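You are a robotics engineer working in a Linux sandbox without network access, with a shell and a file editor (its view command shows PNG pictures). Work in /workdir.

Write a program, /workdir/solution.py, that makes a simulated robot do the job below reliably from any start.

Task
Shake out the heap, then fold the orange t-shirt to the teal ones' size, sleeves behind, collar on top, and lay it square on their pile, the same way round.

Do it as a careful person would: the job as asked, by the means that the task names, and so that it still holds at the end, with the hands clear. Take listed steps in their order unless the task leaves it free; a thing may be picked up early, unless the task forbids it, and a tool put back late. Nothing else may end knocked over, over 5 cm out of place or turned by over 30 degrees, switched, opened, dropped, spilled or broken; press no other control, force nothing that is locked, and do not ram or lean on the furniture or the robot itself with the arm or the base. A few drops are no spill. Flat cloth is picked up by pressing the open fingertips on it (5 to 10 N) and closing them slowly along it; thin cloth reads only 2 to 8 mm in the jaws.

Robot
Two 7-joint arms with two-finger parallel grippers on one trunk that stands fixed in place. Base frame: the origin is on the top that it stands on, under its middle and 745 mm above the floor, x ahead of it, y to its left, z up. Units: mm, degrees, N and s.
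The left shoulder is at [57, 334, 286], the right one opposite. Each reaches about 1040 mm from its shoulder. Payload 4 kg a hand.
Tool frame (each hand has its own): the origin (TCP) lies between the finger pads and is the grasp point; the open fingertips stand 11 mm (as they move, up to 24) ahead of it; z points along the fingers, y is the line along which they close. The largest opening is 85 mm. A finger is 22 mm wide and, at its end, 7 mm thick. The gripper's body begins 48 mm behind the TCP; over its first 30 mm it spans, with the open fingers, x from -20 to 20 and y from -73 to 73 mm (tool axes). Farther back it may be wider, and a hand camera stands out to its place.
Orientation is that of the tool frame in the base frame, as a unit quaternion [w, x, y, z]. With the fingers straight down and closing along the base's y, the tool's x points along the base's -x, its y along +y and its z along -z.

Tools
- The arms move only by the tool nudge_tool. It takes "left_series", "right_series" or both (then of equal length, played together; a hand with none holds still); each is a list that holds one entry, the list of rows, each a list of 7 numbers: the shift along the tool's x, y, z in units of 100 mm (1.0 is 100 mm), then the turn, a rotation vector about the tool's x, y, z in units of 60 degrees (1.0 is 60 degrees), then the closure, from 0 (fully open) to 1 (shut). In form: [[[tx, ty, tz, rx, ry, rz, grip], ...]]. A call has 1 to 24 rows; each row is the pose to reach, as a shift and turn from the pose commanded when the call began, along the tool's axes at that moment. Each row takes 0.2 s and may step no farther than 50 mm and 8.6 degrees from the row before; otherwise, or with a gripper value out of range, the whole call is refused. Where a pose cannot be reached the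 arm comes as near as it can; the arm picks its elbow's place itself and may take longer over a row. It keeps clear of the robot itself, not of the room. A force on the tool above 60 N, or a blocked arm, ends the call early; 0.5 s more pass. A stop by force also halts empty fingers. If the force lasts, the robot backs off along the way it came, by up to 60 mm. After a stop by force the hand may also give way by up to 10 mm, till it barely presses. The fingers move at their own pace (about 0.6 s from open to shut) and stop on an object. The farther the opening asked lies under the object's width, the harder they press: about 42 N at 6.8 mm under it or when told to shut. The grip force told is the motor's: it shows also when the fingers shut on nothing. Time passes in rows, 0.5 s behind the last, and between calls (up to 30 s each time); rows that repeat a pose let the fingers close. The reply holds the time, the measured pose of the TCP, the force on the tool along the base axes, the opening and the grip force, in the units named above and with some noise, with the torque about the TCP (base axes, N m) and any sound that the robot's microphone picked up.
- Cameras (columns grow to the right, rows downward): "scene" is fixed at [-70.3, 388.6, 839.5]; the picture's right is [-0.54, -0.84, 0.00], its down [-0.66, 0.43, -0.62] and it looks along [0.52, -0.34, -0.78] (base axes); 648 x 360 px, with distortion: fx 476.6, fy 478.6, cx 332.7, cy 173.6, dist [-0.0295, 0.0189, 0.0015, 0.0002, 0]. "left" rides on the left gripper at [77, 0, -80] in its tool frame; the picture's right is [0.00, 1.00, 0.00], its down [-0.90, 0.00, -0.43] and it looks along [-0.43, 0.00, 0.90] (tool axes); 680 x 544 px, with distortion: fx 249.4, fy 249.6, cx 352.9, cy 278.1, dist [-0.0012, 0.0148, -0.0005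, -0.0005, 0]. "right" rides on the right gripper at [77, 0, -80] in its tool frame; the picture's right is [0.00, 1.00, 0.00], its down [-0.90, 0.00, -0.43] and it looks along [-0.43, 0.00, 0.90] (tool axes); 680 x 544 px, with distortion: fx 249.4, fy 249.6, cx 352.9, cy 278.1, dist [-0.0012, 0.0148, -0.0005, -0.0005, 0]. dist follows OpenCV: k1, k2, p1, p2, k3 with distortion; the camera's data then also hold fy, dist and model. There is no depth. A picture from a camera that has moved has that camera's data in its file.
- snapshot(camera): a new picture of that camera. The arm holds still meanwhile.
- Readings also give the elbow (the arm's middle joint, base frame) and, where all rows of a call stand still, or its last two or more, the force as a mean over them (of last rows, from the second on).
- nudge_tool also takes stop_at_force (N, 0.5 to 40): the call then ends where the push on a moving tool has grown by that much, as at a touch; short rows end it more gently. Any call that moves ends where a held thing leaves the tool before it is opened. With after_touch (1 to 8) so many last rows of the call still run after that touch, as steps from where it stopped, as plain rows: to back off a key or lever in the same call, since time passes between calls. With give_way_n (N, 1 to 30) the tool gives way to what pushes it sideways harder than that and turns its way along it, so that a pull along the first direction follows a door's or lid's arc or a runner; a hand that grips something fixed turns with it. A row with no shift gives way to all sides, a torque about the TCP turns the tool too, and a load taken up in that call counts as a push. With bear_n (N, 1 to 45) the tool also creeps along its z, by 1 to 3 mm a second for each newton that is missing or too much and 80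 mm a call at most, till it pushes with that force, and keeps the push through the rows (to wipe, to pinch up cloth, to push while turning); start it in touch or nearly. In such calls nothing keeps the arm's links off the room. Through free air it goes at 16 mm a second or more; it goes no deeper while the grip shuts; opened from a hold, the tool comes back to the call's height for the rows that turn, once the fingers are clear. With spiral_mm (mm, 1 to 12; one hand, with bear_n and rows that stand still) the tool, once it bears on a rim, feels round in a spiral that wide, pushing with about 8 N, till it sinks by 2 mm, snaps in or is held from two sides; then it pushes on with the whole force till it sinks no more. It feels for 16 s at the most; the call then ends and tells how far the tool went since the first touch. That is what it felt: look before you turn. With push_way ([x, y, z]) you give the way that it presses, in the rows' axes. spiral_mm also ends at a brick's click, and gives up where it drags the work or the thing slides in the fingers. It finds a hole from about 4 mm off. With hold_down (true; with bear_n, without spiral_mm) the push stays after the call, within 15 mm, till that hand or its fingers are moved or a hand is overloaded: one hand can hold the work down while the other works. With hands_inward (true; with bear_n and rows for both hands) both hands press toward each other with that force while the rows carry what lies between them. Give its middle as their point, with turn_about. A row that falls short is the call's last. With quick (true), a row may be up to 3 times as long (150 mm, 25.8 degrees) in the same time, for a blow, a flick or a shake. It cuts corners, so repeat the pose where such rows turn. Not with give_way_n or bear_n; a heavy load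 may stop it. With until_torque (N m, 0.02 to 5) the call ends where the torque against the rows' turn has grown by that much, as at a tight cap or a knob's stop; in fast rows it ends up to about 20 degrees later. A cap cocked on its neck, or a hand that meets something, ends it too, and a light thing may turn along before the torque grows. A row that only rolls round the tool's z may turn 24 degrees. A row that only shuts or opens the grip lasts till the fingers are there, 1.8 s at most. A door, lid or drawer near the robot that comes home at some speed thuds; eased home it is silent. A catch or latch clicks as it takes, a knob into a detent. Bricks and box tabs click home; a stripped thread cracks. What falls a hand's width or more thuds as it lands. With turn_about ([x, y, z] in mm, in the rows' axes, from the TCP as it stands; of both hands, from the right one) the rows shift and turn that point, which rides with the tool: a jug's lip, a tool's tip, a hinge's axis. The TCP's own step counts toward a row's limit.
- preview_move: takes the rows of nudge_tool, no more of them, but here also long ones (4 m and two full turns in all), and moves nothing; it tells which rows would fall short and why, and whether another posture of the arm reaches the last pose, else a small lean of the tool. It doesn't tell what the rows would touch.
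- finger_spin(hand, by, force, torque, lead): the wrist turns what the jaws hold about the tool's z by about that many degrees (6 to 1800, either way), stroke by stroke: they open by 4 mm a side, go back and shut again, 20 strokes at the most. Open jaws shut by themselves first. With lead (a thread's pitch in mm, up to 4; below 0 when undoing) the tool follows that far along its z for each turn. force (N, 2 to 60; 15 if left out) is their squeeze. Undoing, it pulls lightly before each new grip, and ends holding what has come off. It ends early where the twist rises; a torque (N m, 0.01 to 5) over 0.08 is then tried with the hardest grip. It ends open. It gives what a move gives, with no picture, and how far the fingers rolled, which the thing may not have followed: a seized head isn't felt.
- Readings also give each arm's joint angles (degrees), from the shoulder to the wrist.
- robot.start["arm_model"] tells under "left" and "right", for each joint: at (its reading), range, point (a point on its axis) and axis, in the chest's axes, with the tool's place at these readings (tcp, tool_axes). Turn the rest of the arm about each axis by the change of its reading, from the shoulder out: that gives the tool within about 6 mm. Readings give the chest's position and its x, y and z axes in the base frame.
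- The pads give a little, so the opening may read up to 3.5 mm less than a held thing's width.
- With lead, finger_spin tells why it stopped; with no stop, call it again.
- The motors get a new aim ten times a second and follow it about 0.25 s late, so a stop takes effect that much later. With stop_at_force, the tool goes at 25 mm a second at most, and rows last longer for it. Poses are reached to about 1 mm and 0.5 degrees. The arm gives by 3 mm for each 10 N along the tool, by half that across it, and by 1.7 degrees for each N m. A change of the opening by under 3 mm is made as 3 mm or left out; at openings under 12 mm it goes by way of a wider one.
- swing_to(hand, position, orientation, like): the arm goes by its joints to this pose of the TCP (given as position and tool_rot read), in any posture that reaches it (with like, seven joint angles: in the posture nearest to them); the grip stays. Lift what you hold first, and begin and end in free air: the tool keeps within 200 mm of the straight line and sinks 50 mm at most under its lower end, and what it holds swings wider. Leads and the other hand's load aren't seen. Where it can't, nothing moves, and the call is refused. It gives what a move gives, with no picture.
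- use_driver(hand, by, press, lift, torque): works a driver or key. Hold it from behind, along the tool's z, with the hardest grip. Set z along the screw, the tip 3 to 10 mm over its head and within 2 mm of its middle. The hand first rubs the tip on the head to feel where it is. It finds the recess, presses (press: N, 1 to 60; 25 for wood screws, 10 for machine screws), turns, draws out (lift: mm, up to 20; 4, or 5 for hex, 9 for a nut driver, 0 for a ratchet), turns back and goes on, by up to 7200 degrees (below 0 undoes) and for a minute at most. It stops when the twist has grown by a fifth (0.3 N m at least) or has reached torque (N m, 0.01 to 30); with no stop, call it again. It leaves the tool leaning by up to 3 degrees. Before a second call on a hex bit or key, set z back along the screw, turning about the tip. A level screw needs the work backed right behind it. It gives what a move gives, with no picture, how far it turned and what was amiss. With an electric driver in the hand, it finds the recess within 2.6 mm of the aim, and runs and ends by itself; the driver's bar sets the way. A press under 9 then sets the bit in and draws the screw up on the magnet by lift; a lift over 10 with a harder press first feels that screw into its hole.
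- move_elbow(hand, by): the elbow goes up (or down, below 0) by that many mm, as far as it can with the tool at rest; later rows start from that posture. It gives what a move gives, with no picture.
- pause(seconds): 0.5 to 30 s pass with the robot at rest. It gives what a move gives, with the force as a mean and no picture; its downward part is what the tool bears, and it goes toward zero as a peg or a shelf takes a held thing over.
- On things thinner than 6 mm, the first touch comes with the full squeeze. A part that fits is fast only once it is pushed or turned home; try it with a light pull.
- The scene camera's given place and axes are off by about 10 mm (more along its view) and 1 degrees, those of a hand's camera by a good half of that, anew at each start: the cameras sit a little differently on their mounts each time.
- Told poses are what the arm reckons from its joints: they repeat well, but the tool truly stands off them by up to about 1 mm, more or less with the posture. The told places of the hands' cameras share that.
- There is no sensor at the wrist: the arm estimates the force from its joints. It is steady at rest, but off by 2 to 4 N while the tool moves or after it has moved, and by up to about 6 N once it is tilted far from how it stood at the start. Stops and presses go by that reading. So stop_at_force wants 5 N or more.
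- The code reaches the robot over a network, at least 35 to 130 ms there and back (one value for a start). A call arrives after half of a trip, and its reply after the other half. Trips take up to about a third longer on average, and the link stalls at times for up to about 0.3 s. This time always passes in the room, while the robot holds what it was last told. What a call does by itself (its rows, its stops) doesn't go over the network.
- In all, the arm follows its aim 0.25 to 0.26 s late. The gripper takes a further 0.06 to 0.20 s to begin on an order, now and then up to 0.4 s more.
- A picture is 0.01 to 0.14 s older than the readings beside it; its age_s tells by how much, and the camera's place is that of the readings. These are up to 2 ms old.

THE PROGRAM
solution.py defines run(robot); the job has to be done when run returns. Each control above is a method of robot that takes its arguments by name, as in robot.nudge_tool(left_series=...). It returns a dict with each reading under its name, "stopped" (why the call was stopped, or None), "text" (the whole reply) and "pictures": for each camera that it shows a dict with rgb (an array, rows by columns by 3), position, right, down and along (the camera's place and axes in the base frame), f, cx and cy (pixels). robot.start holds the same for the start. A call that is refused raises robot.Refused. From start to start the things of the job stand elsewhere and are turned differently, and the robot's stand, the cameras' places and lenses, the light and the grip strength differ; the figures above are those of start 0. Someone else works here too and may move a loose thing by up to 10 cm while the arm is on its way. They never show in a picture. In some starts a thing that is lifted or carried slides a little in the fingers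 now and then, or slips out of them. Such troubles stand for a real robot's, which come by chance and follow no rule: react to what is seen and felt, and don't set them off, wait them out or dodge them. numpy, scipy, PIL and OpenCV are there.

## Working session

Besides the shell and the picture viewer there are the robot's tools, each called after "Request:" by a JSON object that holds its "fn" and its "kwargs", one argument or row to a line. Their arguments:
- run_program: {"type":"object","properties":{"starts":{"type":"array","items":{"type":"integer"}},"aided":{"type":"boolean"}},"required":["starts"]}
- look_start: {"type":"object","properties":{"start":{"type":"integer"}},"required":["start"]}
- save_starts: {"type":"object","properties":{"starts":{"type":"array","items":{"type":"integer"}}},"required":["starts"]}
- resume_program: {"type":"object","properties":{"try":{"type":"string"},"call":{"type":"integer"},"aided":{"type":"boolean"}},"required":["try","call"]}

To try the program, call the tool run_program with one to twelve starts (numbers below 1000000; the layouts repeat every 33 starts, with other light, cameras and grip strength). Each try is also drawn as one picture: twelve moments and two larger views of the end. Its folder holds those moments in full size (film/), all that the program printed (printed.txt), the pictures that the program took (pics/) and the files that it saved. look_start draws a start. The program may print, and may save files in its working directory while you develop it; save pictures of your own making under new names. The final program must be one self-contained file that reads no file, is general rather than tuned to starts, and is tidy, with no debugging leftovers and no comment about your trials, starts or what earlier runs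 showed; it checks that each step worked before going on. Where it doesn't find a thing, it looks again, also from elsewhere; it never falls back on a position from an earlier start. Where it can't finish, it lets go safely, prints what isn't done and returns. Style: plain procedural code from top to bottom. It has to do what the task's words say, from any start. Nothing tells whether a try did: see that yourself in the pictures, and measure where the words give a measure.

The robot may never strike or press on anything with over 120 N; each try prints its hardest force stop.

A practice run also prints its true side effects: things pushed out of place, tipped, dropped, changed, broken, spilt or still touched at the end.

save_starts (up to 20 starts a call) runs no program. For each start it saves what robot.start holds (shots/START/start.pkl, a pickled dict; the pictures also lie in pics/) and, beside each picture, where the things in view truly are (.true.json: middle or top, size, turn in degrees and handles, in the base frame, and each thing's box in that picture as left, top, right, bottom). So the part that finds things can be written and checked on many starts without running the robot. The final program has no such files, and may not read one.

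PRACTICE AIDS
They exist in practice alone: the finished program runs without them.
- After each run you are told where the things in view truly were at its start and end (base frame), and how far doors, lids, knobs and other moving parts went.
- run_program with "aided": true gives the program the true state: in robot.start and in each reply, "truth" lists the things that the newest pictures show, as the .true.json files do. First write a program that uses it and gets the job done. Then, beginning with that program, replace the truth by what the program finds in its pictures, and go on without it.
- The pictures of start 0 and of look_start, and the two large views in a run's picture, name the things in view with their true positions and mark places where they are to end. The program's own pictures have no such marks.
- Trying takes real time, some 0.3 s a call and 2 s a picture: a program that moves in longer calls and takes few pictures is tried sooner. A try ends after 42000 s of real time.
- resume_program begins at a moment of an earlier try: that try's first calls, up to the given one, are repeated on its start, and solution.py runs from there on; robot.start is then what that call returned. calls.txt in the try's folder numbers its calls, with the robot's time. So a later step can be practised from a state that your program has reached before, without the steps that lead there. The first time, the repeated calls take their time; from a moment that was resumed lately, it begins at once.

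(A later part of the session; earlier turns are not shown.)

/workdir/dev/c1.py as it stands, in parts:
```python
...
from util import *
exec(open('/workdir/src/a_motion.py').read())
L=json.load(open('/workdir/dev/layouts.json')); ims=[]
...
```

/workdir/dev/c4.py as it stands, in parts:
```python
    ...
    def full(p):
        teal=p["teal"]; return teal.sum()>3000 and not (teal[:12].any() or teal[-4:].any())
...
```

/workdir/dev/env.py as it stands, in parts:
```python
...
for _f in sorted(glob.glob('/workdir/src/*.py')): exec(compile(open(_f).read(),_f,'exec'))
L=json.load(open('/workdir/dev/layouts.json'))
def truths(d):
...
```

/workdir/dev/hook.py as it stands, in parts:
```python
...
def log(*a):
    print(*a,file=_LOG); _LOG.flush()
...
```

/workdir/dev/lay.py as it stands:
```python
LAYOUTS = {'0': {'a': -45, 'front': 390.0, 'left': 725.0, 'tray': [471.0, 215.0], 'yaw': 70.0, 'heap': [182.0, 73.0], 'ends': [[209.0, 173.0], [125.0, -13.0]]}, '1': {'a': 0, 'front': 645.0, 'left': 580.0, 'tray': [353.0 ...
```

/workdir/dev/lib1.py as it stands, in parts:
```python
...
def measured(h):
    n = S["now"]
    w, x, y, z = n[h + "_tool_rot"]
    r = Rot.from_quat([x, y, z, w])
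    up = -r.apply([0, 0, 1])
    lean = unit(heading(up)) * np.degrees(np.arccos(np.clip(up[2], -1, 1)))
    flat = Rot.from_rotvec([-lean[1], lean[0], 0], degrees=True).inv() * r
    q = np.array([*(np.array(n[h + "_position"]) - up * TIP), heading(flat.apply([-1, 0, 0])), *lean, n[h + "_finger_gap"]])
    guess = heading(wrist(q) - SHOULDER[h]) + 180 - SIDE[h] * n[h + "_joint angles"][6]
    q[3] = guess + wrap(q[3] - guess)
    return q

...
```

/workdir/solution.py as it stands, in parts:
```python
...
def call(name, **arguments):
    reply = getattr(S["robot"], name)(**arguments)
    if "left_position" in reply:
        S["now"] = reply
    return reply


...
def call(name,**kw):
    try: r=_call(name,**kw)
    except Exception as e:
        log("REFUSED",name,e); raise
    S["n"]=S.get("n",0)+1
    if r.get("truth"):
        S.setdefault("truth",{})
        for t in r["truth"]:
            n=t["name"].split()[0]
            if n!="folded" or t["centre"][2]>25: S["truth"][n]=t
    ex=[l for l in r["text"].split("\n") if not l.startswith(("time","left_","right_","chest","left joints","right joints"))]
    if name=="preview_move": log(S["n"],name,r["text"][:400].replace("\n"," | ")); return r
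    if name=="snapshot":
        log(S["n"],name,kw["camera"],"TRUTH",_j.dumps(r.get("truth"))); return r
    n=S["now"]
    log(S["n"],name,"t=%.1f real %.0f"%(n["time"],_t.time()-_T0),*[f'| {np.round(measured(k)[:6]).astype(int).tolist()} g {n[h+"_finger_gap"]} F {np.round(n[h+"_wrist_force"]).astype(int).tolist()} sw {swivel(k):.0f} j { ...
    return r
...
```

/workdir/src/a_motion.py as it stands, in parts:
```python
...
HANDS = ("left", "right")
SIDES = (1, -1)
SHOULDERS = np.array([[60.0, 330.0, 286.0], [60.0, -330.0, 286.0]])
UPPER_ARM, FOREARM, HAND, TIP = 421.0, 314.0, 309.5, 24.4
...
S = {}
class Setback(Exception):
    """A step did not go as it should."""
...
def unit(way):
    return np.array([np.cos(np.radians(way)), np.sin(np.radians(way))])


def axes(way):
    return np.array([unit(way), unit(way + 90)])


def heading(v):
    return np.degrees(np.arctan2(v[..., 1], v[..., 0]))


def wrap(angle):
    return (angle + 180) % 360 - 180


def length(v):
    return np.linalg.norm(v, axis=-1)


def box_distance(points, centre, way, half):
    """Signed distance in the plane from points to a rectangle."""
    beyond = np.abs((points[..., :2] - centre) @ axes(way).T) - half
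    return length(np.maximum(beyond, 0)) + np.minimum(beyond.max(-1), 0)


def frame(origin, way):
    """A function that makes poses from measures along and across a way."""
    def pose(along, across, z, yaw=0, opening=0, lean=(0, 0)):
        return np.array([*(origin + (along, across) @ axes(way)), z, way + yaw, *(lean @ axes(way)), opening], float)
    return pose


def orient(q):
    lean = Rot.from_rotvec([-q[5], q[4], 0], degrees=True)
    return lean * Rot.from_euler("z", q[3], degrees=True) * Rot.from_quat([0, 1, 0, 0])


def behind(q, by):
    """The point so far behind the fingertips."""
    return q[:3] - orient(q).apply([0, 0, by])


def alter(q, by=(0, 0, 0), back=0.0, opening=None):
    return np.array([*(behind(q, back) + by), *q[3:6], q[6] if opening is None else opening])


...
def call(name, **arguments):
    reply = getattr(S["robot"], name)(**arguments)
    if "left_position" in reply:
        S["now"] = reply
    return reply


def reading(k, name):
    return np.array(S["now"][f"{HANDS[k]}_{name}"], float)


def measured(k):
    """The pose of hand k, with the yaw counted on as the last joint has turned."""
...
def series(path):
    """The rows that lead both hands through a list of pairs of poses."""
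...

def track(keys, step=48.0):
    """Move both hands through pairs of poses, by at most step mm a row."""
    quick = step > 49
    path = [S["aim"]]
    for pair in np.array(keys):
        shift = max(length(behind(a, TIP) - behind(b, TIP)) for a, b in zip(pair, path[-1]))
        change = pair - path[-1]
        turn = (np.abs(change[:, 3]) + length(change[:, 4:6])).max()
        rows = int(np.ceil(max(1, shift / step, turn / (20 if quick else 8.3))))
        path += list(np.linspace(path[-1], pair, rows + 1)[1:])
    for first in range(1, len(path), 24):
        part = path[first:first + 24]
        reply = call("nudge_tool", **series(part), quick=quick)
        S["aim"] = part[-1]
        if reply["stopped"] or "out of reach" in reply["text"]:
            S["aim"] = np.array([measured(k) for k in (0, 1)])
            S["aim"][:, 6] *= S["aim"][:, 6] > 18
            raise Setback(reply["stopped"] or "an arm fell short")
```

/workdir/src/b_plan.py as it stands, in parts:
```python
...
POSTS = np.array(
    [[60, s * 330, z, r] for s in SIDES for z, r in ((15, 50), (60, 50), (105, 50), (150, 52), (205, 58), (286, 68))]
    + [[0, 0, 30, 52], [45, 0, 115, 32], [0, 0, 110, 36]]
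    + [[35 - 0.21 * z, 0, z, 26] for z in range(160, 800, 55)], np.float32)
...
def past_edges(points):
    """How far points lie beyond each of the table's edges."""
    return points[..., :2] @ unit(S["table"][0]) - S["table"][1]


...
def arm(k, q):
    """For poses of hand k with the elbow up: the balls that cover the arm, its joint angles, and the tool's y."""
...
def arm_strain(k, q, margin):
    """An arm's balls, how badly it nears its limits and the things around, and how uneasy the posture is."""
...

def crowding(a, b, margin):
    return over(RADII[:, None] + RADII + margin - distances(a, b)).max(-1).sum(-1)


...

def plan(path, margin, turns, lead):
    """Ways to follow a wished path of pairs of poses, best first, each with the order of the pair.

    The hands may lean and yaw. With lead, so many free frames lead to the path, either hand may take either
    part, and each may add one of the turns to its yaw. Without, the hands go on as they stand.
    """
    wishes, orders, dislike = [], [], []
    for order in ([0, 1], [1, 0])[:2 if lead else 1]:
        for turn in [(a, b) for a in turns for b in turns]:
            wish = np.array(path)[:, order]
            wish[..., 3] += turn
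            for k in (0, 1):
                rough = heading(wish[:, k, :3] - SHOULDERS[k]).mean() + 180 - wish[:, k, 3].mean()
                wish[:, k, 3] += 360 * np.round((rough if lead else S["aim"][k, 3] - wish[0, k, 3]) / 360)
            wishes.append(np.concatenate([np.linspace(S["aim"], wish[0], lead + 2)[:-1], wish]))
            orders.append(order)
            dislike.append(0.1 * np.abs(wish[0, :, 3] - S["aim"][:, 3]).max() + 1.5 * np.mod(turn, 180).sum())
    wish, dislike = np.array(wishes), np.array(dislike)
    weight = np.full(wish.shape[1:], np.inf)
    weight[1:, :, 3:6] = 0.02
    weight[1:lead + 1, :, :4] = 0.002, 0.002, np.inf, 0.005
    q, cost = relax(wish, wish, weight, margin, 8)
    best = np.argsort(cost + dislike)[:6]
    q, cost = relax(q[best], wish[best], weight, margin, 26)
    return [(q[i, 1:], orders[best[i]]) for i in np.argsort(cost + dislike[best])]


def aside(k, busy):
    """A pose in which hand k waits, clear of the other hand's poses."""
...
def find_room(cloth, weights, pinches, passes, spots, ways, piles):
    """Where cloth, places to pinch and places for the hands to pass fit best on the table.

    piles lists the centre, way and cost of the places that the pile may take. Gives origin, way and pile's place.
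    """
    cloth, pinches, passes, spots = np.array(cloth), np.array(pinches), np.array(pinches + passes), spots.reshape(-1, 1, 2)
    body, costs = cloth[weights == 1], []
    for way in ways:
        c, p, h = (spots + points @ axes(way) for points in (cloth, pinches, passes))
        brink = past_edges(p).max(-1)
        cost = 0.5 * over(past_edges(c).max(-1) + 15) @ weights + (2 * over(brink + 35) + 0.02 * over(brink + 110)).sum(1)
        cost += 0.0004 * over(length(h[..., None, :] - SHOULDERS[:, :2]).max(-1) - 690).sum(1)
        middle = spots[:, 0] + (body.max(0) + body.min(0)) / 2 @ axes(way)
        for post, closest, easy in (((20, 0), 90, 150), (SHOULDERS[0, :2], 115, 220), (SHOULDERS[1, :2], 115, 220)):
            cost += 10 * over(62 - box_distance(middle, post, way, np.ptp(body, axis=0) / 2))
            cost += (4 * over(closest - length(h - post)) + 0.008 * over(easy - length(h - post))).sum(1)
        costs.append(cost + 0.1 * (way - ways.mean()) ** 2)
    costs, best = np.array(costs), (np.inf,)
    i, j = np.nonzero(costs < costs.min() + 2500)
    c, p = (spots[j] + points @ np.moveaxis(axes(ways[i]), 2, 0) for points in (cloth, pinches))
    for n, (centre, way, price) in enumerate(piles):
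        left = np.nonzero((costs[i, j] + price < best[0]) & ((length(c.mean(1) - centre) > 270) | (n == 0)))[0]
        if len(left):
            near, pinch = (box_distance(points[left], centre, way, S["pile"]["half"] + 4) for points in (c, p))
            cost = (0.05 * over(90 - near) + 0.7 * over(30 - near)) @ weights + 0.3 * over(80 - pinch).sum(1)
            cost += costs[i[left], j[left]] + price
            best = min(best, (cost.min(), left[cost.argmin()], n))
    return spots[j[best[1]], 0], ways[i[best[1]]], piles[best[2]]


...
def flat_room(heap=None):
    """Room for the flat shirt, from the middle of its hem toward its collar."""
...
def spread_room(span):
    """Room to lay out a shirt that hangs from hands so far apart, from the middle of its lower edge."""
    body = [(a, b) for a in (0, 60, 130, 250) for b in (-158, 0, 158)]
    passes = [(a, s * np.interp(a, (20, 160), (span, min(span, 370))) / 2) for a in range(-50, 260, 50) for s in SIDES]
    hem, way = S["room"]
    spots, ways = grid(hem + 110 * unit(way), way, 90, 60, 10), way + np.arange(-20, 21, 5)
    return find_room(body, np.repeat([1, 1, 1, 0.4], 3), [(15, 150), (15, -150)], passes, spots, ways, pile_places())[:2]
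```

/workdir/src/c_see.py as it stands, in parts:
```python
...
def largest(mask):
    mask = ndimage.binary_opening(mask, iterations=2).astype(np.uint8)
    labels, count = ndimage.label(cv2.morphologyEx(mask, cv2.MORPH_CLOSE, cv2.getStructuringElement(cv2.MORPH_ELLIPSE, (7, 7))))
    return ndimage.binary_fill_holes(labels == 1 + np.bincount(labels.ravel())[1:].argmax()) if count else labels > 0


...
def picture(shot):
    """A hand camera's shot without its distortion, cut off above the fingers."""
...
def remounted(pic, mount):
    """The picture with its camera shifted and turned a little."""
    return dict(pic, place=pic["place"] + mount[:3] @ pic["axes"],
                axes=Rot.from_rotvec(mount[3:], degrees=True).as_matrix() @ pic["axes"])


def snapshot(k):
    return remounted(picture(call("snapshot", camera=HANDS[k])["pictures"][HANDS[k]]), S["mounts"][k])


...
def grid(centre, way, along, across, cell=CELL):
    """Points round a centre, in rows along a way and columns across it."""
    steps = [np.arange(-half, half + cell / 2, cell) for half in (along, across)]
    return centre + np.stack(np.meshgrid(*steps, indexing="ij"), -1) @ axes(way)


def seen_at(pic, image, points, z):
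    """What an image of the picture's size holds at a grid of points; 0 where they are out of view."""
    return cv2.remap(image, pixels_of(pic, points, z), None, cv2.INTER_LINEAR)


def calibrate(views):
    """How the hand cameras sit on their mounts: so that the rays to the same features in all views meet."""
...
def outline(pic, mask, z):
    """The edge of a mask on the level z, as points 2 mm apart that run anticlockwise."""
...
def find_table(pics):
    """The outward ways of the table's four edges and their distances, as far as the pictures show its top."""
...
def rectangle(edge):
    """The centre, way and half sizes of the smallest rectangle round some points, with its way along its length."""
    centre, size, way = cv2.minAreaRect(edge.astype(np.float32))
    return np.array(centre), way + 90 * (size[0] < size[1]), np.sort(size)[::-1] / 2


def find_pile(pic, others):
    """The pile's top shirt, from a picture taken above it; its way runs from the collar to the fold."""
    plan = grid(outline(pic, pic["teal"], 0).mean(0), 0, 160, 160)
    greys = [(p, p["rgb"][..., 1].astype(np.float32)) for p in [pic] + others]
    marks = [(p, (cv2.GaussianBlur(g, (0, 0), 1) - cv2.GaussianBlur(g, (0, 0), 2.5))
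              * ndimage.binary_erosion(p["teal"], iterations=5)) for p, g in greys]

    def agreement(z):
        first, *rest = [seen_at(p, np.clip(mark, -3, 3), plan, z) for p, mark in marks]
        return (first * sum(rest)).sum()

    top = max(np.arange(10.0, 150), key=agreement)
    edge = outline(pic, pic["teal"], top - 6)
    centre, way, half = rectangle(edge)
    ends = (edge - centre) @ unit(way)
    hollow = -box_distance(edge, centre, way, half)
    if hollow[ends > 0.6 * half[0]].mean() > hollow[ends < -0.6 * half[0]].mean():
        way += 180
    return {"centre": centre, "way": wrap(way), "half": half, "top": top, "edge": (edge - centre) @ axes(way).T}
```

View /workdir/pics/v.png

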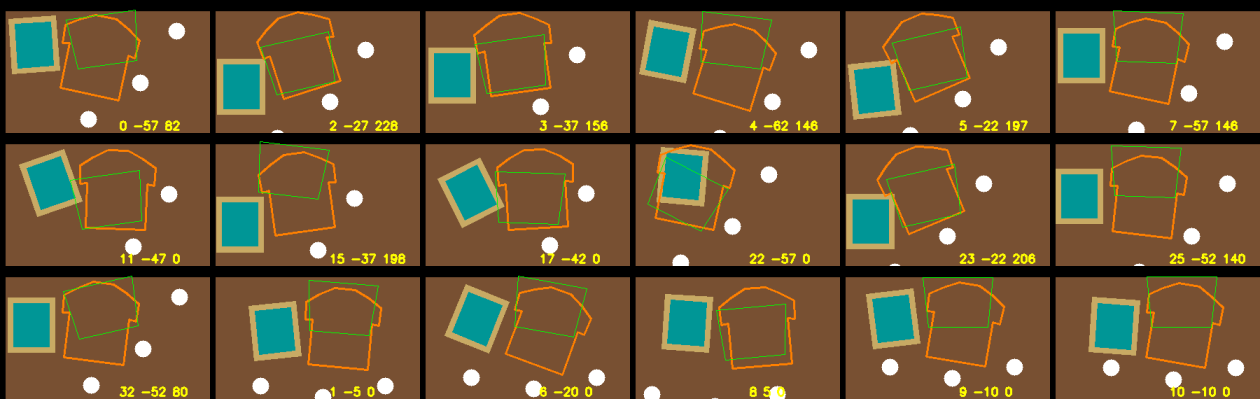

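```bash
cd /workdir && python3 - <<'EOF'
s=open('src/b_plan.py').read()
s=s.replace('costs.min() + 2500','costs.min() + 9000')
s=s.replace('''    hem, way = S["room"]
''','''    passes += [(-50, b) for b in (-150, -75, 0, 75, 150)]
    hem, way = S["room"]
''')
s=s.replace('''def plan(path, margin, turns, lead):''','''def plan(path, margin, lead=0, turns=(0,)):''')
s=s.replace('''    The hands may lean and yaw. With lead, so many free frames lead to the path, either hand may take either
    part, and each may add one of the turns to its yaw. Without, the hands go on as they stand.
''','''    The hands may lean and yaw. With lead, so many free frames lead to the path; without, the hands go on as
    they stand. With several turns, each hand adds one of them to its yaw, and either may take either part.
''').replace('[:2 if lead else 1]','[:len(turns)]')
open('src/b_plan.py','w').write(s)
s=open('src/a_motion.py').read()
s=s.replace('def track(keys, step=48.0):','def track(keys, step=48.0, **options):').replace('quick=quick)','quick=quick, **options)').replace('S["aim"] = part[-1]\n','S["aim"] = part[-1].copy()\n')
open('src/a_motion.py','w').write(s)
s=open('src/c_see.py').read()
i=s.index('def find_pile')
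s=s[:i]+'''def pile_height(pic, others):
    """The level at which other pictures agree best on the pile's top with one taken above it."""
    plan = grid(outline(pic, pic["teal"], 0).mean(0), 0, 160, 160)
    greys = [(p, p["rgb"][..., 1].astype(np.float32)) for p in [pic] + others]
    marks = [(p, (cv2.GaussianBlur(g, (0, 0), 1) - cv2.GaussianBlur(g, (0, 0), 2.5))
              * ndimage.binary_erosion(p["teal"], iterations=5)) for p, g in greys]

    def agreement(z):
        first, *rest = [seen_at(p, np.clip(mark, -3, 3), plan, z) for p, mark in marks]
        return (first * sum(rest)).sum()

    return max(np.arange(10.0, 150), key=agreement)


def find_pile(pic, top):
    """The pile's top shirt, from a picture taken above it; its way runs from the collar to the fold."""
    edge = outline(pic, pic["teal"], top - 6)
    centre, way, half = rectangle(edge)
    ends = (edge - centre) @ unit(way)
    hollow = -box_distance(edge, centre, way, half)
    if hollow[ends > 0.6 * half[0]].mean() > hollow[ends < -0.6 * half[0]].mean():
        way += 180
    return {"centre": centre, "way": wrap(way), "half": half, "top": top, "edge": (edge - centre) @ axes(way).T}


def find_rim(pic, side):
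    """How far from the pile's middle the tray's rim runs on one side, and how clearly it shows."""
    pile = S["pile"]
    middle = pile["half"][side // 90 % 2] + 35
    points = grid(pile["centre"] + middle * unit(pile["way"] + side), pile["way"] + side, 22, 35, 1)
    shade = np.log(seen_at(pic, pic["rgb"][..., 1], points, 10).mean(1) + 1)
    drop = shade[:-6] - shade[6:]
    return middle - 22 + drop.argmax(), drop.max() * (shade.min() > 1)
'''
open('src/c_see.py','w').write(s)
EOF
cat > src/d_steps.py <<'EOF'

# ---------------------------------------------------------------- going, looking, pinching

LEAD = 3


def swing(k, q):
    """Take arm k to a pose by its joints, with the elbow up; tells whether it could."""
    try:
        call("swing_to", hand=HANDS[k], position=behind(q, TIP).tolist(),
             orientation=np.roll(orient(q).as_quat(), 1).tolist(), like=[float(j) for j in arm(k, q)[1]])
    except S["robot"].Refused:
        return False
    S["aim"][k, :6] = measured(k)[:6]
    return True


def travel(pairs):
    """Move the empty hands through free air, and put an arm's posture right where it drifts."""
    for pair in pairs:
        try:
            track([pair], 110)
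        except Setback:
            pass
        for k in (0, 1):
            if np.abs(wrap(reading(k, "joint angles") - arm(k, pair[k])[1])).max() > 25:
                swing(k, pair[k])
    for k in (0, 1, 0):
        if length(measured(k)[:6] - pairs[-1][k, :6]) > 6:
            swing(k, pairs[-1][k])
        S["aim"][k, :6] = measured(k)[:6]


def reachable(pairs):
    try:
        return "short" not in call("preview_move", **series(pairs[:24]))["text"]
    except S["robot"].Refused:
        return False


def approach(path, turns=(0, 180)):
    """Bring the hands over the start of a path; gives the path as they can follow it, and their order."""
    path = [[alter(q, (0, 0, 100)) for q in path[0]], *path]
    for margin, rank in ((12, 0), (28, 0), (20, 1), (20, 2)):
        pairs, order = plan(path, margin, LEAD, turns)[rank % len(turns) ** 2]
        travel(pairs[:LEAD + 1])
        if length(S["aim"] - pairs[LEAD]).max() < 30 and reachable(pairs[LEAD + 1:]):
            return pairs[LEAD + 1:], order
    raise Setback("the arms cannot follow the path")


def onward(path):
    """A path as the hands can follow it from where they stand."""
    for margin in (12, 28, 45):
        pairs = plan(path, margin)[0][0]
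        if reachable(pairs):
            return pairs
    raise Setback("the arms cannot follow the path")


def alone(k, poses):
    """A path for hand k, with the other hand waiting aside."""
    waiting = aside(1 - k, poses)
    return [[q, waiting][::SIDES[k]] for q in poses]


def easiest(choices):
    """Of choices of a hand, its poses and a price, the index of the one that strains the arm least."""
    return np.argmin([price + sum(arm_strain(k, wound(k, np.array(poses)), 25)[1:]).max() for k, poses, price in choices])


def wound(k, poses):
    """Poses with their yaw counted as the last joint allows."""
    middle = heading(poses[:, :3] - SHOULDERS[k]).mean() + 180
    return poses + np.eye(7)[3] * 360 * np.round((middle - poses[:, 3].mean()) / 360)


def view(centre, way, height):
    """A picture from above a place, with its long side along a way."""
    choices = []
    for k in (0, 1):
        for turn in (90, 270):
            for lean in range(-20, 40, 4):
                q = frame(centre, way + turn)(70 - 0.12 * height, 0, 0, opening=85)
                q[4:6] = lean * unit(heading(SHOULDERS[k, :2] - centre))
                choices.append((k, [alter(q, back=height)], lean ** 2 + 0.2 * abs(wrap(q[3] - S["aim"][k, 3]))))
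    k, poses, _ = choices[easiest(choices)]
    travel(plan(alone(k, poses), 15, LEAD)[0][0])
    return snapshot(k)


def survey(height):
    """Pictures all over the table from both hands."""
    views = []
    for x, ys, yaw in ((330, (170, -170), 90), (300, (200, -200), 0), (380, (300, -230), -90)):
        pair = np.array([[x, y, height, 180 + s * yaw, 0, 0, 85] for s, y in zip(SIDES, ys)], float)
        if not views:
            for k in [k for k in (0, 1) if not swing(k, pair[k])]:
                swing(k, pair[k])
        travel([pair])
        views += [(k, snapshot(k)) for k in (0, 1)]
    return views


def spot(colour, pics):
    """Roughly where a colour lies on the table, or None."""
    plan = grid(np.array([300, 0]), 0, 700, 800, 10)
    votes = sum(seen_at(p, np.float32(p[colour] - 0.4 * p["shown"]), plan, 20) for p in pics)
    found = largest((votes > 0.3) & (past_edges(plan).max(-1) < 0))
    return plan[found].mean(0) if found.any() else None


def look(colour, centre, way, height=390):
    """A picture from above that shows all of the shirts of one colour; searches where they are not as expected."""
    for attempt in range(5):
        if centre is None:
            centre = spot(colour, [pic for _, pic in survey(400 - 30 * attempt)])
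        if centre is not None:
            pic = view(centre, way, height)
            if pic[colour].sum() < 1500:
                centre = None
                continue
            edge = (outline(pic, pic[colour], 10) - centre) @ axes(way).T
            off = (edge.max(0) + edge.min(0)) / 2
            whole = (pic[colour] & ~ndimage.binary_erosion(pic["shown"])).sum() < 30
            if length(off) < (45 if whole else 12):
                return pic
            centre = centre + off @ axes(way)
    raise Setback(f"no {colour} shirt is to be seen")


def see_pile():
    pile = S["pile"]
    pic = look("teal", pile["centre"], pile["way"], 330)
    S["pile"] = find_pile(pic, pile["top"])
    return pic


def unmoved(pic, colour, pair, z, hands=(0, 1)):
    """Check from close by that the cloth under the hands still lies as in an earlier picture."""
    for k in hands:
        near, points = snapshot(k), grid(pair[k, :2], 0, 70, 70)
        then, now, shown = (seen_at(p, np.uint8(p[name]), points, z) > 0 for p, name in ((pic, colour), (near, colour), (near, "shown")))
        changed = ndimage.binary_erosion((then != now) & shown, iterations=3).sum()
        log("unmoved", changed, ((then != now) & shown).sum(), then.sum())
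        if changed > 60 and now.any():
            log("MOVED?")


def pinch(pair):
    """Set the open fingertips down and close them slowly; rows that also stir the hand keep their pace."""
    steps = int(np.ceil(pair[:, 6].min() / 14))
    keys = [[alter(q, back=by) for q in pair] for by in (14, 0, -0.3)]
    for i in range(1, steps + 2):
        keys.append([alter(q, orient(q).apply([0.8 * (-1) ** i, 0, 0]), opening=q[6] * max(0, 1 - i / steps)) for q in pair])
    track(keys)


def holding():
    if min(reading(k, "finger_gap") for k in (0, 1)) < 1.0:
        raise Setback("a hand holds no cloth")


def let_go(pairs):
    """Open the fingers where they stand, then draw off through some pairs of poses."""
    track([[alter(q, (0, 0, up), opening=gone[6]) for q, gone in zip(S["aim"], pairs[0])] for up in (1.5, 3)])
    track(pairs)


def slide_tray(pic, shift, turn):
    """Take the pile's tray by its rim and slide it over the table."""
    pile, choices = S["pile"], []
    for side in (0, 90, 180, 270):
        rim, clear = find_rim(pic, side)
        log("rim", side, rim, clear)
        stations = [frame(pile["centre"] + t * shift, pile["way"] + side + t * turn) for t in (0, 0.5, 1, 1, 1)]
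        for k in (0, 1):
            for yaw in (90, 270):
                poses = [at(rim + out, 0, z, yaw, opening, (18, 0)) for at, (out, z, opening)
                         in zip(stations, ((0, 5.5, 24), (0, 5.5, 0), (0, 5.5, 0), (6, 25, 20), (30, 120, 20)))]
                choices.append((k, poses, 2000 * (clear < 0.15) - 0.3 * shift @ unit(pile["way"] + side)))
    k, poses, _ = choices[easiest(choices)]
    pairs, _ = approach(alone(k, poses), (0,))
    unmoved(pic, "teal", pairs[0], pile["top"], [k])
    pinch(pairs[0])
    held = reading(k, "finger_gap") > 1
    if held:
        track(pairs[1:3], 20)
        pile.update(centre=pile["centre"] + shift, way=pile["way"] + turn)
        let_go(pairs[3:])
    else:
        raise Setback("the tray's rim was missed")


def start(robot):
    """Survey the table, set the cameras right and find the pile; gives the heap's rough place."""
    S.update(robot=robot, now=robot.start, mounts=np.zeros((2, 6)))
    S["aim"] = np.array([measured(k) for k in (0, 1)])
    views = [(k, picture(robot.start["pictures"][HANDS[k]])) for k in (0, 1)] + survey(380)
    S["table"] = find_table([pic for _, pic in views])
    above = look("teal", spot("teal", [pic for _, pic in views]), S["table"][0][0], 330)
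    views.append((above["hand"], above))
    S["mounts"] = calibrate(views)
    *pics, above = [remounted(pic, S["mounts"][k]) for k, pic in views]
    S["table"] = find_table(pics + [above])
    S["pile"] = find_pile(above, pile_height(above, pics))
    return spot("orange", pics), above
EOF
python3 - <<'EOF'
s=open('/workdir/src/c_see.py').read()
s=s.replace('''    return remounted(picture(call("snapshot", camera=HANDS[k])["pictures"][HANDS[k]]), S["mounts"][k])''','''    return dict(remounted(picture(call("snapshot", camera=HANDS[k])["pictures"][HANDS[k]]), S["mounts"][k]), hand=k)''')
open('/workdir/src/c_see.py','w').write(s)
EOF
cat > dev/e6.py <<'EOF'

def local(edge, origin, way):
    return (edge - origin) @ axes(way).T

def extreme(edge, way, slack=1.5):
    reach = edge @ unit(way)
    return edge[reach > reach.max() - slack].mean(0)

def hem_corners(edge, way):
    for _ in range(2):
        corners = np.array([extreme(edge, way + s * 140) for s in SIDES])
        way = way + wrap(heading(corners[0] - corners[1]) - 90 - way)
    return corners, way

def profile(points, at):
    """The largest first coordinate of an outline at given values of the second."""
    return np.where(np.abs(points[:, 1] - np.array(at)[..., None]) < 2.5, points[:, 0], -999).max(-1)

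def collar_of(edge, origin, way):
    at = np.arange(-50, 51, 2.0)
    ends = np.maximum(profile(local(edge, origin, way), at[:, None] + [-74, -52, 0, 52, 74]), local(edge, origin, way)[:, 0].max() - 45)
    score = ends @ [-0.35, 0.85, -1, 0.85, -0.35]
    i = ndimage.gaussian_filter1d(score, 2).argmax()
    return origin + (ends[i, [1, 3]].mean(), at[i]) @ axes(way), score[i]

def see(centre, way, z=4, height=390):
    pic = look("orange", centre, way, height)
    keep(pic)
    return pic, outline(pic, pic["orange"], z)

def handle(tag, pic, path, away, step=48, opening=30, mid=None):
    last = path[-1]
    path = [*path, [alter(q, (*a, 4), opening=opening) for q, a in zip(last, away)], [alter(q, (*a, 110), opening=opening) for q, a in zip(last, away)]]
    log("STEP", tag)
    pairs, order = approach(path)
    unmoved(pic, "orange", pairs[0], 4)
    pinch(pairs[0]); holding()
    if mid:
        track(pairs[1:mid + 1], step); call("snapshot", camera="scene"); track(pairs[mid + 1:-2], step)
    else:
        track(pairs[1:-2], step)
    call("snapshot", camera="scene")
    let_go(pairs[-2:])

def both(at, rows, yaw=90):
    """Mirror-image pairs from rows of along, across, z and, optionally, lean along."""
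    return [[at(r[0], s * r[1], r[2], yaw, 0, (r[3] if len(r) > 3 else 0, 0)) for s in SIDES] for r in rows]

def shoulder_rows(w):
    return [(-60, w, 415), (-5, w, 387), (60, w, 343), (225, w, 165), (335, w, 42), (378, w - 3, 16, 20)]

def shoulder_room():
    hem, way = S["room"]
    for shift in range(0, 90, 10):
        if box_distance(POSTS[:13], hem + shift * unit(way), way, np.array([60, 110])).min() > 95: break
    return hem + shift * unit(way), way

def shake_out(pic):
    e = np.array(S["truth"]["orange"]["own_corners"][2:])[:, :2]
    way = heading(e[0] - e[1]) - 90
    way = wrap(way); H = frame(e.mean(0), way)
    G = {"A0": [(10, 94, 2), (10, -94, 2)], "A1": [(0, 100, 2), (72, -92, 1)], "A2": [(-25, 80, 2), (10, -98, 1)], "A3": [(-12, 100, 1), (35, -100, 1)], "B": [(-50, 42, 2), (-33, -62, 2)]}[V["grip"]]
    B = V["grip"] == "B"
    air = frame(np.array([380, 0]), S["room"][1] / 2); z = 440 if B else 350; w = 85 if B else 170
    path = [[H(*g, 90, 45, (0, s * 15)) for g, s in zip(G, SIDES)], [H(g[0], g[1] + s * 25, 130, 90) for g, s in zip(G, SIDES)], *both(air, [(0, w, z), (0, w + 75, z)])]
    log("STEP shake")
    pairs, order = approach(path)
    unmoved(pic, "orange", pairs[0], 10)
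    pinch(pairs[0]); holding()
    track(pairs[1:3])
    try: track(pairs[3:], 10, stop_at_force=6)
    except Setback: pass
    holding()
    span = length(S["aim"][0, :2] - S["aim"][1, :2]) - 24
    log("span", span)
    low = onward(both(air, [(0, span / 2, z - 25), (0, span / 2 - 4, z + 50)]))
    track([low[0], low[1], low[1], low[0], low[0], low[1], low[1], low[0]], 140); holding()
    call("snapshot", camera="scene")
    if B:
        origin, way = shoulder_room(); rows = shoulder_rows(span / 2)
    else:
        origin, way = spread_room(span); h, w, n = 260, span / 2, min(span, 380) / 2
        rows = [(-50, w, h + 40), (5, w, h + 5), (75, w - 5, h - 45), (195, (w + n) / 2 - 8, 115), (255, n, 55)]
    a, b, z = rows[-1][:3]
    path = both(frame(origin, way), rows + [(a + 10, b + 10, z + 10), (a + 10, b + 15, z + 110)])
    path = np.array(path); path[-2:, :, 6] = 35
    pairs = onward(path)
    track(pairs[:1]); track(pairs[1:-2]); let_go(pairs[-2:])
    return origin + (200 if B else 130) * unit(way), way

def hem_lay(pic, edge, way):
    corners, way = hem_corners(edge, way)
    w = length(corners[0] - corners[1]) / 2 - 14
    H, F = frame(corners.mean(0), way), frame(*S["room"])
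    log("hem", 2 * w + 28, way)
    path = [[H(14, s * w, -1, 90, 45) for s in SIDES], *both(H, [(30, w, 70)]), *both(F, [(330, w, 400), (480, w, 440), (425, w, 412), (360, w, 368), (195, w, 185), (58, w, 40, -10), (14, w - 3, 15, -25)])]
    handle("hem", pic, path, [(-25, s * 5) @ axes(S["room"][1]) for s in SIDES], mid=3)
    return S["room"][0] + 207 * unit(S["room"][1]), S["room"][1]

def shoulder_lay(pic, edge, hem, way):
    H = frame(hem, way); ends = profile(local(edge, hem, way), [110, -110]) - 15
    origin, way = shoulder_room(); F = frame(origin, way)
    path = [[H(a, s * 110, -1, 90, 45) for a, s in zip(ends, SIDES)], *both(H, [(ends.mean() - 20, 110, 70)]), *both(F, [(100, 110, 380)] + shoulder_rows(110))]
    handle("shoulder", pic, path, [(25, 0) @ axes(way)] * 2, mid=3)
    return origin + 207 * unit(way), way

def flat_of(edge, way):
    corners, way = hem_corners(edge, way)
    hem = corners.mean(0)
    collar, score = collar_of(edge, hem, way)
    log("flat hem %.0f length %.0f skew %.1f collar %.0f area %.0f" % (length(corners[0] - corners[1]), length(collar - hem), wrap(heading(collar - hem) - way), score, cv2.contourArea(edge.astype(np.float32)) / 100), S["truth"]["orange"]["lies_open"])
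    return hem, heading(collar - hem), length(corners[0] - corners[1]), length(collar - hem)

def side_fold(pic, edge, hem, way, s):
    F, points = frame(hem, way), local(edge, hem, way) * (1, s)
    corner = extreme(points[points[:, 0] < 120], 135)
    low = corner[0] + 16
    cuff = extreme(points[points[:, 0] > 200], V["dir"], 8)
    path = []
    for a, half in ((low, V["half"][0]), (cuff[0], V["half"][1])):
        b = profile(points[:, ::-1], a) - V["inset"]
        r = b - half - 13
        z = 16 + 5 * (s < 0)
        path.append([F(a, s * b, -1, 0, 40)] + [F(a, s * (b - r + r * np.cos(t)), max(0.85 * r * np.sin(t), z), 0, 0, (0, -s * V["lean"] * min(t / 2.5, 1))) for t in np.radians([35, 75, 120, 180])])
    handle("side", pic, list(np.swapaxes(path, 0, 1)), [(0, -s * V["sweep"]) @ axes(way)] * 2, step=48, opening=25)

def strip_of(edge, hem, way):
    points = local(edge, hem, way)
    at = np.arange(30, 361, 30.0)
    left, right = profile(points[:, ::-1], at), -profile(points[:, ::-1] * (-1, 1), at)
    log("strip left", left.round().tolist(), "right", right.round().tolist(), "ends", points[:, 0].min().round(), points[:, 0].max().round(), "top", S["truth"]["orange"]["top_z"])
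    return points, left, right

def finish(pic, edge, hem, way):
    points, left, right = strip_of(edge, hem, way)
    bs = np.clip([left[-1] - 17, right[-1] + 17], [55, -80], [80, -55])
    gs = profile(points, bs) - 15
    tip, low = points[:, 0].max(), np.median(-profile(points * (-1, 1), np.arange(-50, 51, 10.0)))
    see_pile()
    pile = S["pile"]; F, P = frame(hem, way), frame(pile["centre"], way + wrap(pile["way"] - way)); top = 47
    def pair(at, a, z, lean=0, sign=1, opening=0):
        return [at(a + sign * (g - gs.mean()), b, z + (g - gs.mean()) * (sign == 0), 90, opening, (lean, 0)) for g, b in zip(gs, bs)]
    g = gs.mean(); hang = g - low
    if V["fin"] == "Z":
        end = -114 + tip - g
        path = [pair(F, g, 0, opening=45), pair(F, g - 25, 120), pair(F, g - 200, hang + 75, sign=0), pair(P, -110, hang + top + 32, sign=0), pair(P, -55, hang + top + 3, sign=0), pair(P, 15, hang + top - 42, sign=0),
                pair(P, 200, top + 190, sign=0), pair(P, 110, top + 200, sign=0), pair(P, 10, top + 160, -10, sign=0), pair(P, -55, top + 90, -20, -1), pair(P, end, top + 22, -30, -1)]
        handle("drape", pic, path, [(-30, 0) @ axes(pile["way"])] * 2, mid=3)
        return
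    fold = tip - 222 - 8; r = g - fold - 10
    path = [pair(F, g, 0, opening=45)] + [pair(F, g - r + r * np.cos(t), max(0.85 * r * np.sin(t), 24), -30 * t / np.pi, np.cos(t)) for t in np.radians([30, 65, 100, 140, 180])]
    handle("half", pic, path, [(-30, 0) @ axes(way)] * 2)
    pic, edge = see(hem + 75 * unit(way), way, 14, 300)
    points = local(edge, hem, way); far, near = np.median(profile(points, np.arange(-60, 61, 10.0))), points[:, 0].min()
    log("bundle", far - near, np.ptp(points[:, 1]), "top", S["truth"]["orange"]["top_z"])
    mid = (far + near) / 2 + 3
    if V["fin"] == "X":
        a = near + 90
        bs = profile(points[:, ::-1], a) - 14, 14 - profile(points[:, ::-1] * (-1, 1), a)
        path = [[F(a, b, 1, 0, 65) for b in bs]] + [[at(x, b, z) for b in bs] for at, x, z in ((F, a, 200), (P, a - mid + 70, 200), (P, a - mid + 25, 100), (P, a - mid, top + 10))]
        handle("carry", pic, path, [(0, s * 20) @ axes(pile["way"]) for s in SIDES], opening=45, mid=2)
    else:
        a = far - 18; hang = a - near
        bs = profile(points[:, ::-1], a - 8) - 20, 20 - profile(points[:, ::-1] * (-1, 1), a - 8)
        path = [[F(a, b, 2, 90, 60) for b in bs]] + [[at(x, b, z, 90, 0, (lean, 0)) for b in bs] for at, x, z, lean in (
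            (F, a - 15, 90, 0), (F, a - 110, hang + 75, 0), (P, -160, hang + top + 25, 0), (P, -110, hang + top - 3, 0), (P, -45, hang + top - 48, 10), (P, 55, top + 45, 25), (P, a - mid, top + 14, 30))]
        handle("carry3", pic, path, [(25, 0) @ axes(pile["way"])] * 2, opening=40, mid=3)

def run(robot):
    global V
    heap, above = start(robot)
    c = np.array(S["truth"]["linen"]["centre"][:2]); hc = np.array(S["truth"]["orange"]["centre"][:2])
    i = min(LAYOUTS, key=lambda i: min(length(c - LAYOUTS[i]["tray"]), length(hc - LAYOUTS[i]["heap"])))
    V = VARS[int(i)]; log(i, V, S["table"], {k: v for k, v in S["pile"].items() if k != "edge"}, S["mounts"].round(2).tolist())
    hem, way, (centre, pway, price) = flat_room(heap)
    shift, turn = centre - S["pile"]["centre"], pway - S["pile"]["way"]
    if price:
        slide_tray(above, shift, turn); see_pile(); log("slid", S["pile"]["centre"] - centre, S["pile"]["way"] - pway)
    S["room"] = hem, way; log("room", hem, way)
    pic, edge = see(heap, S["table"][0][0] + 90, 10, 330)
    centre, way = shake_out(pic)
    for n in range(4):
        pic, edge = see(centre, way)
        hem, axis, width, long = flat_of(edge, way)
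        if n == 3: break
        if long < 396 and not (n == 1 and width < 293): centre, way = hem_lay(pic, edge, way)
        elif width < 293: centre, way = shoulder_lay(pic, edge, hem, axis)
        else: break
    for s in SIDES:
        side_fold(pic, edge, hem, axis, s)
        pic, edge = see(hem + (207, -50 * (s > 0)) @ axes(axis), axis, 6, 330)
    finish(pic, edge, hem, axis)
    pic, edge = see(S["pile"]["centre"], S["pile"]["way"], 55, 300)
    t, p = S["truth"]["orange"], S["truth"]["folded"]
    log("END", local(np.array(t["corners"] + [t["neck"]])[:, :2], p["centre"][:2], p["yaw"] - 90).round().tolist(), t["top_z"])
    if price:
        slide_tray(pic, -shift, -turn)
        see(S["pile"]["centre"], S["pile"]["way"], 55, 300)

def mk(grip, inset, lean, sweep, dir, half, fin): return locals()
VARS = {1: mk("A2", 8, 35, 40, 75, (84, 92), "Z"), 6: mk("A3", 8, 0, 40, 75, (84, 92), "X3"), 8: mk("A1", 12, 35, 20, 90, (84, 92), "X"), 13: mk("B", 8, 35, 40, 90, (80, 92), "X3"),
        14: mk("A0", 4, 35, 40, 90, (84, 92), "Z"), 16: mk("A2", 4, 0, 40, 90, (80, 92), "X"), 19: mk("A3", 12, 35, 40, 75, (80, 92), "Z"), 21: mk("B", 8, 35, 20, 75, (84, 92), "Z"),
        10: mk("A1", 8, 35, 40, 75, (84, 92), "X3"), 0: mk("A3", 8, 35, 40, 90, (84, 92), "X"), 2: mk("A0", 8, 25, 40, 75, (84, 92), "X3"), 11: mk("A2", 8, 25, 40, 90, (84, 92), "Z")}
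EOF
cat >> dev/hook.py <<'EOF'
import pickle as _p
def keep(pic):
    S["kept"]=S.get("kept",0)+1
    _p.dump(dict({k:pic[k] for k in ("rgb","lens","place","axes")},truth=S.get("truth"),n=S["n"],pile=S.get("pile")),open("keep%02d.pkl"%S["kept"],"wb"))
EOF
grep '^LAYOUTS' dev/lay.py > dev/lay2.py
cat > dev/mk2.sh <<'EOF'
#!/bin/sh
# usage: mk2.sh extra files (relative to /workdir)
cd /workdir; cat src/a_motion.py dev/hook.py src/b_plan.py src/c_see.py src/d_steps.py "$@" > solution.py; python3 -m py_compile solution.py && wc solution.py
EOF
chmod +x dev/mk2.sh; dev/mk2.sh dev/lay2.py dev/e6.py; cat dev/dry.py; cat dev/util.py | head -20
```

```text
  961  7424 53102 solution.py
import sys,pickle,json,numpy as np,time
from scipy.spatial.transform import Rotation as Rot
for st in map(int,sys.argv[1:]):
    G={}; exec(open('solution.py').read(),G); S=G['S']
    class R:
        class Refused(Exception): pass
        start=pickle.load(open(f'shots/{st}/start.pkl','rb')); t=0; n=0
        start['truth']=json.load(open(f'shots/{st}/pics/000_scene.true.json'))['things']
        def nudge_tool(s,**kw):
            lim=3 if kw.get('quick') else 1
            for h in ('left','right'):
                if h+'_series' in kw:
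                    rows=np.vstack([np.zeros(7),kw[h+'_series'][0]]); r=Rot.from_rotvec(rows[:,3:6]*60,degrees=True)
                    assert np.linalg.norm(np.diff(rows[:,:3],axis=0),axis=1).max()<=.5*lim and np.degrees((r[:-1].inv()*r[1:]).magnitude()).max()<=8.6*lim
            s.t+=.6+.2*(len(rows)-1); return s.start|{'time':s.t}
        def move_elbow(s,**kw): return s.start
        def preview_move(s,**kw): return {'text':'ok'}
        def snapshot(s,camera):
            if camera=='right':
                s.n+=1
                if s.n==1: s.room=G['flat_room']()
                F=G['frame'](*s.room[:2]); t=s.start['truth'][0]; h=-110 if s.n==1 else -207
                t['own_corners']=[F(*p,0)[:3].tolist() for p in [(h,158),(h,-158),(100,215),(100,-215)]]; t['neck']=F(185,0,0)[:3].tolist()
            return s.start
    t=time.process_time(); G['run'](R()); print('cpu',time.process_time()-t)
import cv2, json, pickle, numpy as np
def loadpic(path):
    p=json.load(open(path.replace('.png','.json')))
    for k in ['position','right','down','along','dist']: p[k]=np.array(p[k],float)
    p['rgb']=cv2.imread(path)[:,:,::-1].copy()
    return p
def project(p,P):
    d=np.asarray(P,float)-p['position']
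    z=d@p['along']; z2=np.where(z>1,z,1)
    x=d@p['right']/z2; y=d@p['down']/z2
    k1,k2,p1,p2,k3=p['dist']; r=x*x+y*y
    s=1+k1*r+k2*r*r+k3*r**3
    u=(x*s+2*p1*x*y+p2*(r+2*x*x))*p['f']+p['cx']; v=(y*s+p1*(r+2*y*y)+2*p2*x*y)*p['fy']+p['cy']
    bad=(z<=1)|(r>4)
    return np.stack([np.where(bad,-1e4,u),np.where(bad,-1e4,v)],-1)
def top(p,x0=-600,x1=900,y0=-800,y1=800,s=4,z=0):
    X,Y=np.meshgrid(np.arange(x1,x0,-s),np.arange(y1,y0,-s),indexing='ij')
    uv=project(p,np.stack([X,Y,np.full(X.shape,z)],-1)).astype(np.float32)
    return cv2.remap(p['rgb'],uv[...,0],uv[...,1],cv2.INTER_LINEAR)
def montage(ims,n):
```

```bash
cd /workdir && cat > dev/dry2.py <<'EOF'
import sys,pickle,json,numpy as np,time,cv2,os,traceback
from scipy.spatial.transform import Rotation as Rot
os.chdir('/tmp'); W='/workdir/'
L=json.load(open(W+'dev/layouts.json')); verbose='-v' in sys.argv
def mir(h): return np.array(h+[(a,-b) for a,b in h[::-1]],float)
FLAT=[(0,158),(240,158),(235,195),(330,200),(375,132),(415,55),(395,10)]
STRIP=[(0,86),(396,92),(415,55),(395,10)]
BUND=mir([(112,92),(-90,92),(-112,55),(-95,10)])
for st in [int(a) for a in sys.argv[1:] if a!='-v']:
    G={}; exec(compile(open(W+'solution.py').read(),'solution.py','exec'),G); S=G['S']; o=L[str(st)]; axes=G['axes']; unit=G['unit']
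    things=json.load(open(W+f'shots/{st}/pics/000_scene.true.json'))['things']
    class R:
        class Refused(Exception): pass
        def __init__(s):
            st0=pickle.load(open(W+f'shots/{st}/start.pkl','rb')); s.now={k:v for k,v in st0.items() if k!='pictures'}; s.now['text']=''; s.tag='start'; s.worst={}
            s.pile=[np.array(o['tray']),o['yaw']-90]; e=np.array(o['ends'])
            s.cloth=e.mean(0)+np.array([(-5,118),(-62,38),(-88,-8),(-38,-72),(0,-118),(85,-112),(110,0),(80,70)])@axes(G['heading'](e[0]-e[1])-90)
            s.now['truth']=[dict(name='orange',centre=o['heap']+[30],own_corners=[[0,0,0]]*2+[p+[0] for p in o['ends']],corners=[[0,0,0]]*4,neck=[0,0,0],top_z=0,lies_open=0),dict(name='folded',centre=o['tray']+[36],yaw=o['yaw']),dict(name='linen',centre=o['tray']+[6])]
            s.start=dict(s.now,pictures={h:s.shot(h) for h in ('left','right')})
        def pose(s,h): return np.array(s.now[h+'_position'],float),Rot.from_quat(np.roll(s.now[h+'_tool_rot'],-1))
        def shot(s,h):
            p,r=s.pose(h); c=p+r.apply([77,0,-80]); A=r.apply([[0,1,0],[-.9026,0,-.4305],[-.4305,0,.9026]])
            u,v=np.meshgrid((np.arange(680)-353)/249.,(np.arange(544)-278)/249.); d=np.stack([u,v,1+0*u],-1).astype(np.float32)@A.astype(np.float32)
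            im=np.full((544,680,3),120,np.uint8); f,l=o['front']-10,o['left']-12
            for poly,z,col in ((np.array([(f,l),(f,l-1090),(f-800,l-1090),(f-800,l)])@axes(o['a']),0,(125,95,70)),(s.pile[0]+mir([(145,125),(-145,125)])@axes(s.pile[1]),10,(175,140,105)),(s.pile[0]+BUND@axes(s.pile[1]),36,(50,120,120)),(s.cloth,getattr(s,'z',4),(200,120,45))):
                m=np.zeros((2000,2000),np.uint8); cv2.fillPoly(m,[np.round(poly+1000).astype(np.int32)],1)
                at=(c[:2]+d[...,:2]*(z-c[2])/np.minimum(d[...,2:],-.01)+1000).astype(np.float32); k=cv2.remap(m,at,None,0)>0
                im[k]=np.array(col)*(1+.06*(np.sin(at[k][:,:1]**2/9000)*np.sin(at[k][:,1:]**2/11000)>0.3))
            return dict(rgb=im,position=c,right=A[0],down=A[1],along=A[2],f=249,cx=353,cy=278)
        def put(s,k,p,r,gap=None):
            h=G['HANDS'][k]; s.now=dict(s.now); s.now[h+'_position']=p; s.now[h+'_tool_rot']=np.roll(r.as_quat(),1)
            if gap is not None: s.now[h+'_finger_gap']=max(gap,3)
            S['now']=s.now; q=G['measured'](k); s.now[h+'_joint angles']=np.array(G['arm'](k,q)[1]); return q
        def nudge_tool(s,**kw):
            lim=3 if kw.get('quick') else 1; P=[s.pose(h) for h in G['HANDS']]; n=len(kw['left_series'][0]); assert n<=24
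            for h in G['HANDS']:
                rows=np.vstack([np.zeros(7),kw[h+'_series'][0]]); r=Rot.from_rotvec(rows[:,3:6]*60,degrees=True)
                assert np.linalg.norm(np.diff(rows[:,:3],axis=0),axis=1).max()<=.5*lim and np.degrees((r[:-1].inv()*r[1:]).magnitude()).max()<=8.6*lim,'row too long'
            for i in range(n):
                q=[]
                for k,h in enumerate(G['HANDS']):
                    w=np.array(kw[h+'_series'][0][i]); q.append(s.put(k,P[k][0]+P[k][1].apply(w[:3]*100),P[k][1]*Rot.from_rotvec(w[3:6]*60,degrees=True),85*(1-w[6])))
                if 'table' in S:
                    a,b=[G['arm_strain'](k,q[k],0) for k in (0,1)]
                    s.worst[s.tag]=np.maximum(s.worst.get(s.tag,0),[a[1],b[1],G['crowding'](a[0],b[0],0),np.hypot(*q[0][4:6]),np.hypot(*q[1][4:6])])
            s.now['time']+=.6+.2*n; return s.now
        def swing_to(s,hand,position,orientation,like):
            s.now=dict(s.now); s.now[hand+'_joint angles']=like; s.put(G['HANDS'].index(hand),position,Rot.from_quat(np.roll(orientation,-1))); return s.now
        def pause(s,seconds): return s.now
        def preview_move(s,**kw): return {'text':'ok'}
        def snapshot(s,camera): return dict(s.now,pictures={camera:s.shot(camera) if camera!='scene' else None})
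        def after(s):
            t=s.tag; F=lambda p:S['room'][0]+p@axes(S['room'][1]); m=(s.pose('left')[0]+s.pose('right')[0])[:2]/2
            if t in('start','tray'): s.pile=[S['pile']['centre'],S['pile']['way']]
            if t=='shake': o_,w=G['spread_room'](440); s.cloth=o_+mir([(0,158),(200,158),(200,220),(270,220)])@axes(w)
            if t in('hem','shoulder'): s.cloth=F(mir(FLAT)); s.sides=0
            if t=='side': s.sides+=1; s.cloth=F(np.array(STRIP+[(a,-b) for a,b in (FLAT if s.sides==1 else STRIP)[::-1]]))
            if t=='half': s.cloth=F(BUND+(75,0))
            if t in('drape','carry','carry3') or (t=='tray' and getattr(s,'z',0)): s.cloth=s.pile[0]+BUND@axes(s.pile[1]); s.z=55; s.tag='tray'
    r=R(); lg=G['let_go']
    def log(*a):
        if str(a[0]).startswith('STEP'): r.tag=' '.join(a).split()[1]
        if verbose and not isinstance(a[0],int): print(*[str(x)[:150] for x in a])
    def let_go(*a,**k): lg(*a,**k); r.after()
    G.update(log=log,let_go=let_go,keep=lambda p:0)
    t=time.process_time()
    try: G['run'](r)
    except Exception: print(traceback.format_exc()[-900:])
    print(st,'cpu %.0f t %.0f'%(time.process_time()-t,r.now['time']),' '.join(k+str(np.round(v).astype(int).tolist()).replace(' ','') for k,v in r.worst.items()))
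EOF
OMP_NUM_THREADS=1 python3 dev/dry2.py -v 1
```

```text
1 {'grip': 'A2', 'inset': 8, 'lean': 35, 'sweep': 40, 'dir': 75, 'half': (84, 92), 'fin': 'Z'} (array([  0.,  90., 180., 270.]), array([635., 565., 170., 525.])) {'centre': array([353.98742676, 256.68060303]), 'way': 4.922845363616943, 'half': array([113.93649292,  94.44850922]), 'top': np.float64(35.0)} [[1.79, -1.66, -1.05, 0.25, 0.17, 0.12], [-1.06, 0.25, 0.06, -0.03, -0.11, -0.02]]
room [160. -80.] -5.0
STEP shake
unmoved 0 159 2154
unmoved 0 12 2627
span 466.0
flat hem 310 length 269 skew 5.1 collar 1 area 938 0
hem 309.72418009766614 -5.137165558215145
STEP hem
unmoved 0 47 1968
unmoved 0 14 1931
flat hem 310 length 412 skew -0.3 collar 25 area 1305 0
STEP side
unmoved 0 30 1754
unmoved 87 261 2134
MOVED?
STEP side
unmoved 0 44 1807
unmoved 0 26 2163
strip left [87.0, 87.0, 87.0, 87.0, 88.0, 89.0, 89.0, 89.0, 89.0, 91.0, 91.0, 91.0] right [-88.0, -88.0, -88.0, -89.0, -89.0, -89.0, -90.0, -91.0, -91.0, -91.0, -92.0, -92.0] ends -2.0 412.0 top 0
STEP drape
unmoved 0 25 1906
unmoved 0 26 1924
END [[-374.0, -225.0], [-374.0, -225.0], [-374.0, -225.0], [-374.0, -225.0], [-374.0, -225.0]] 0
1 cpu 15 t 115 start[0,0,0,7,4] shake[0,0,0,24,54] hem[0,1246,4110,24,50] side[0,0,0,38,38] drape[0,0,0,37,31] tray[0,0,0,34,23]
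```

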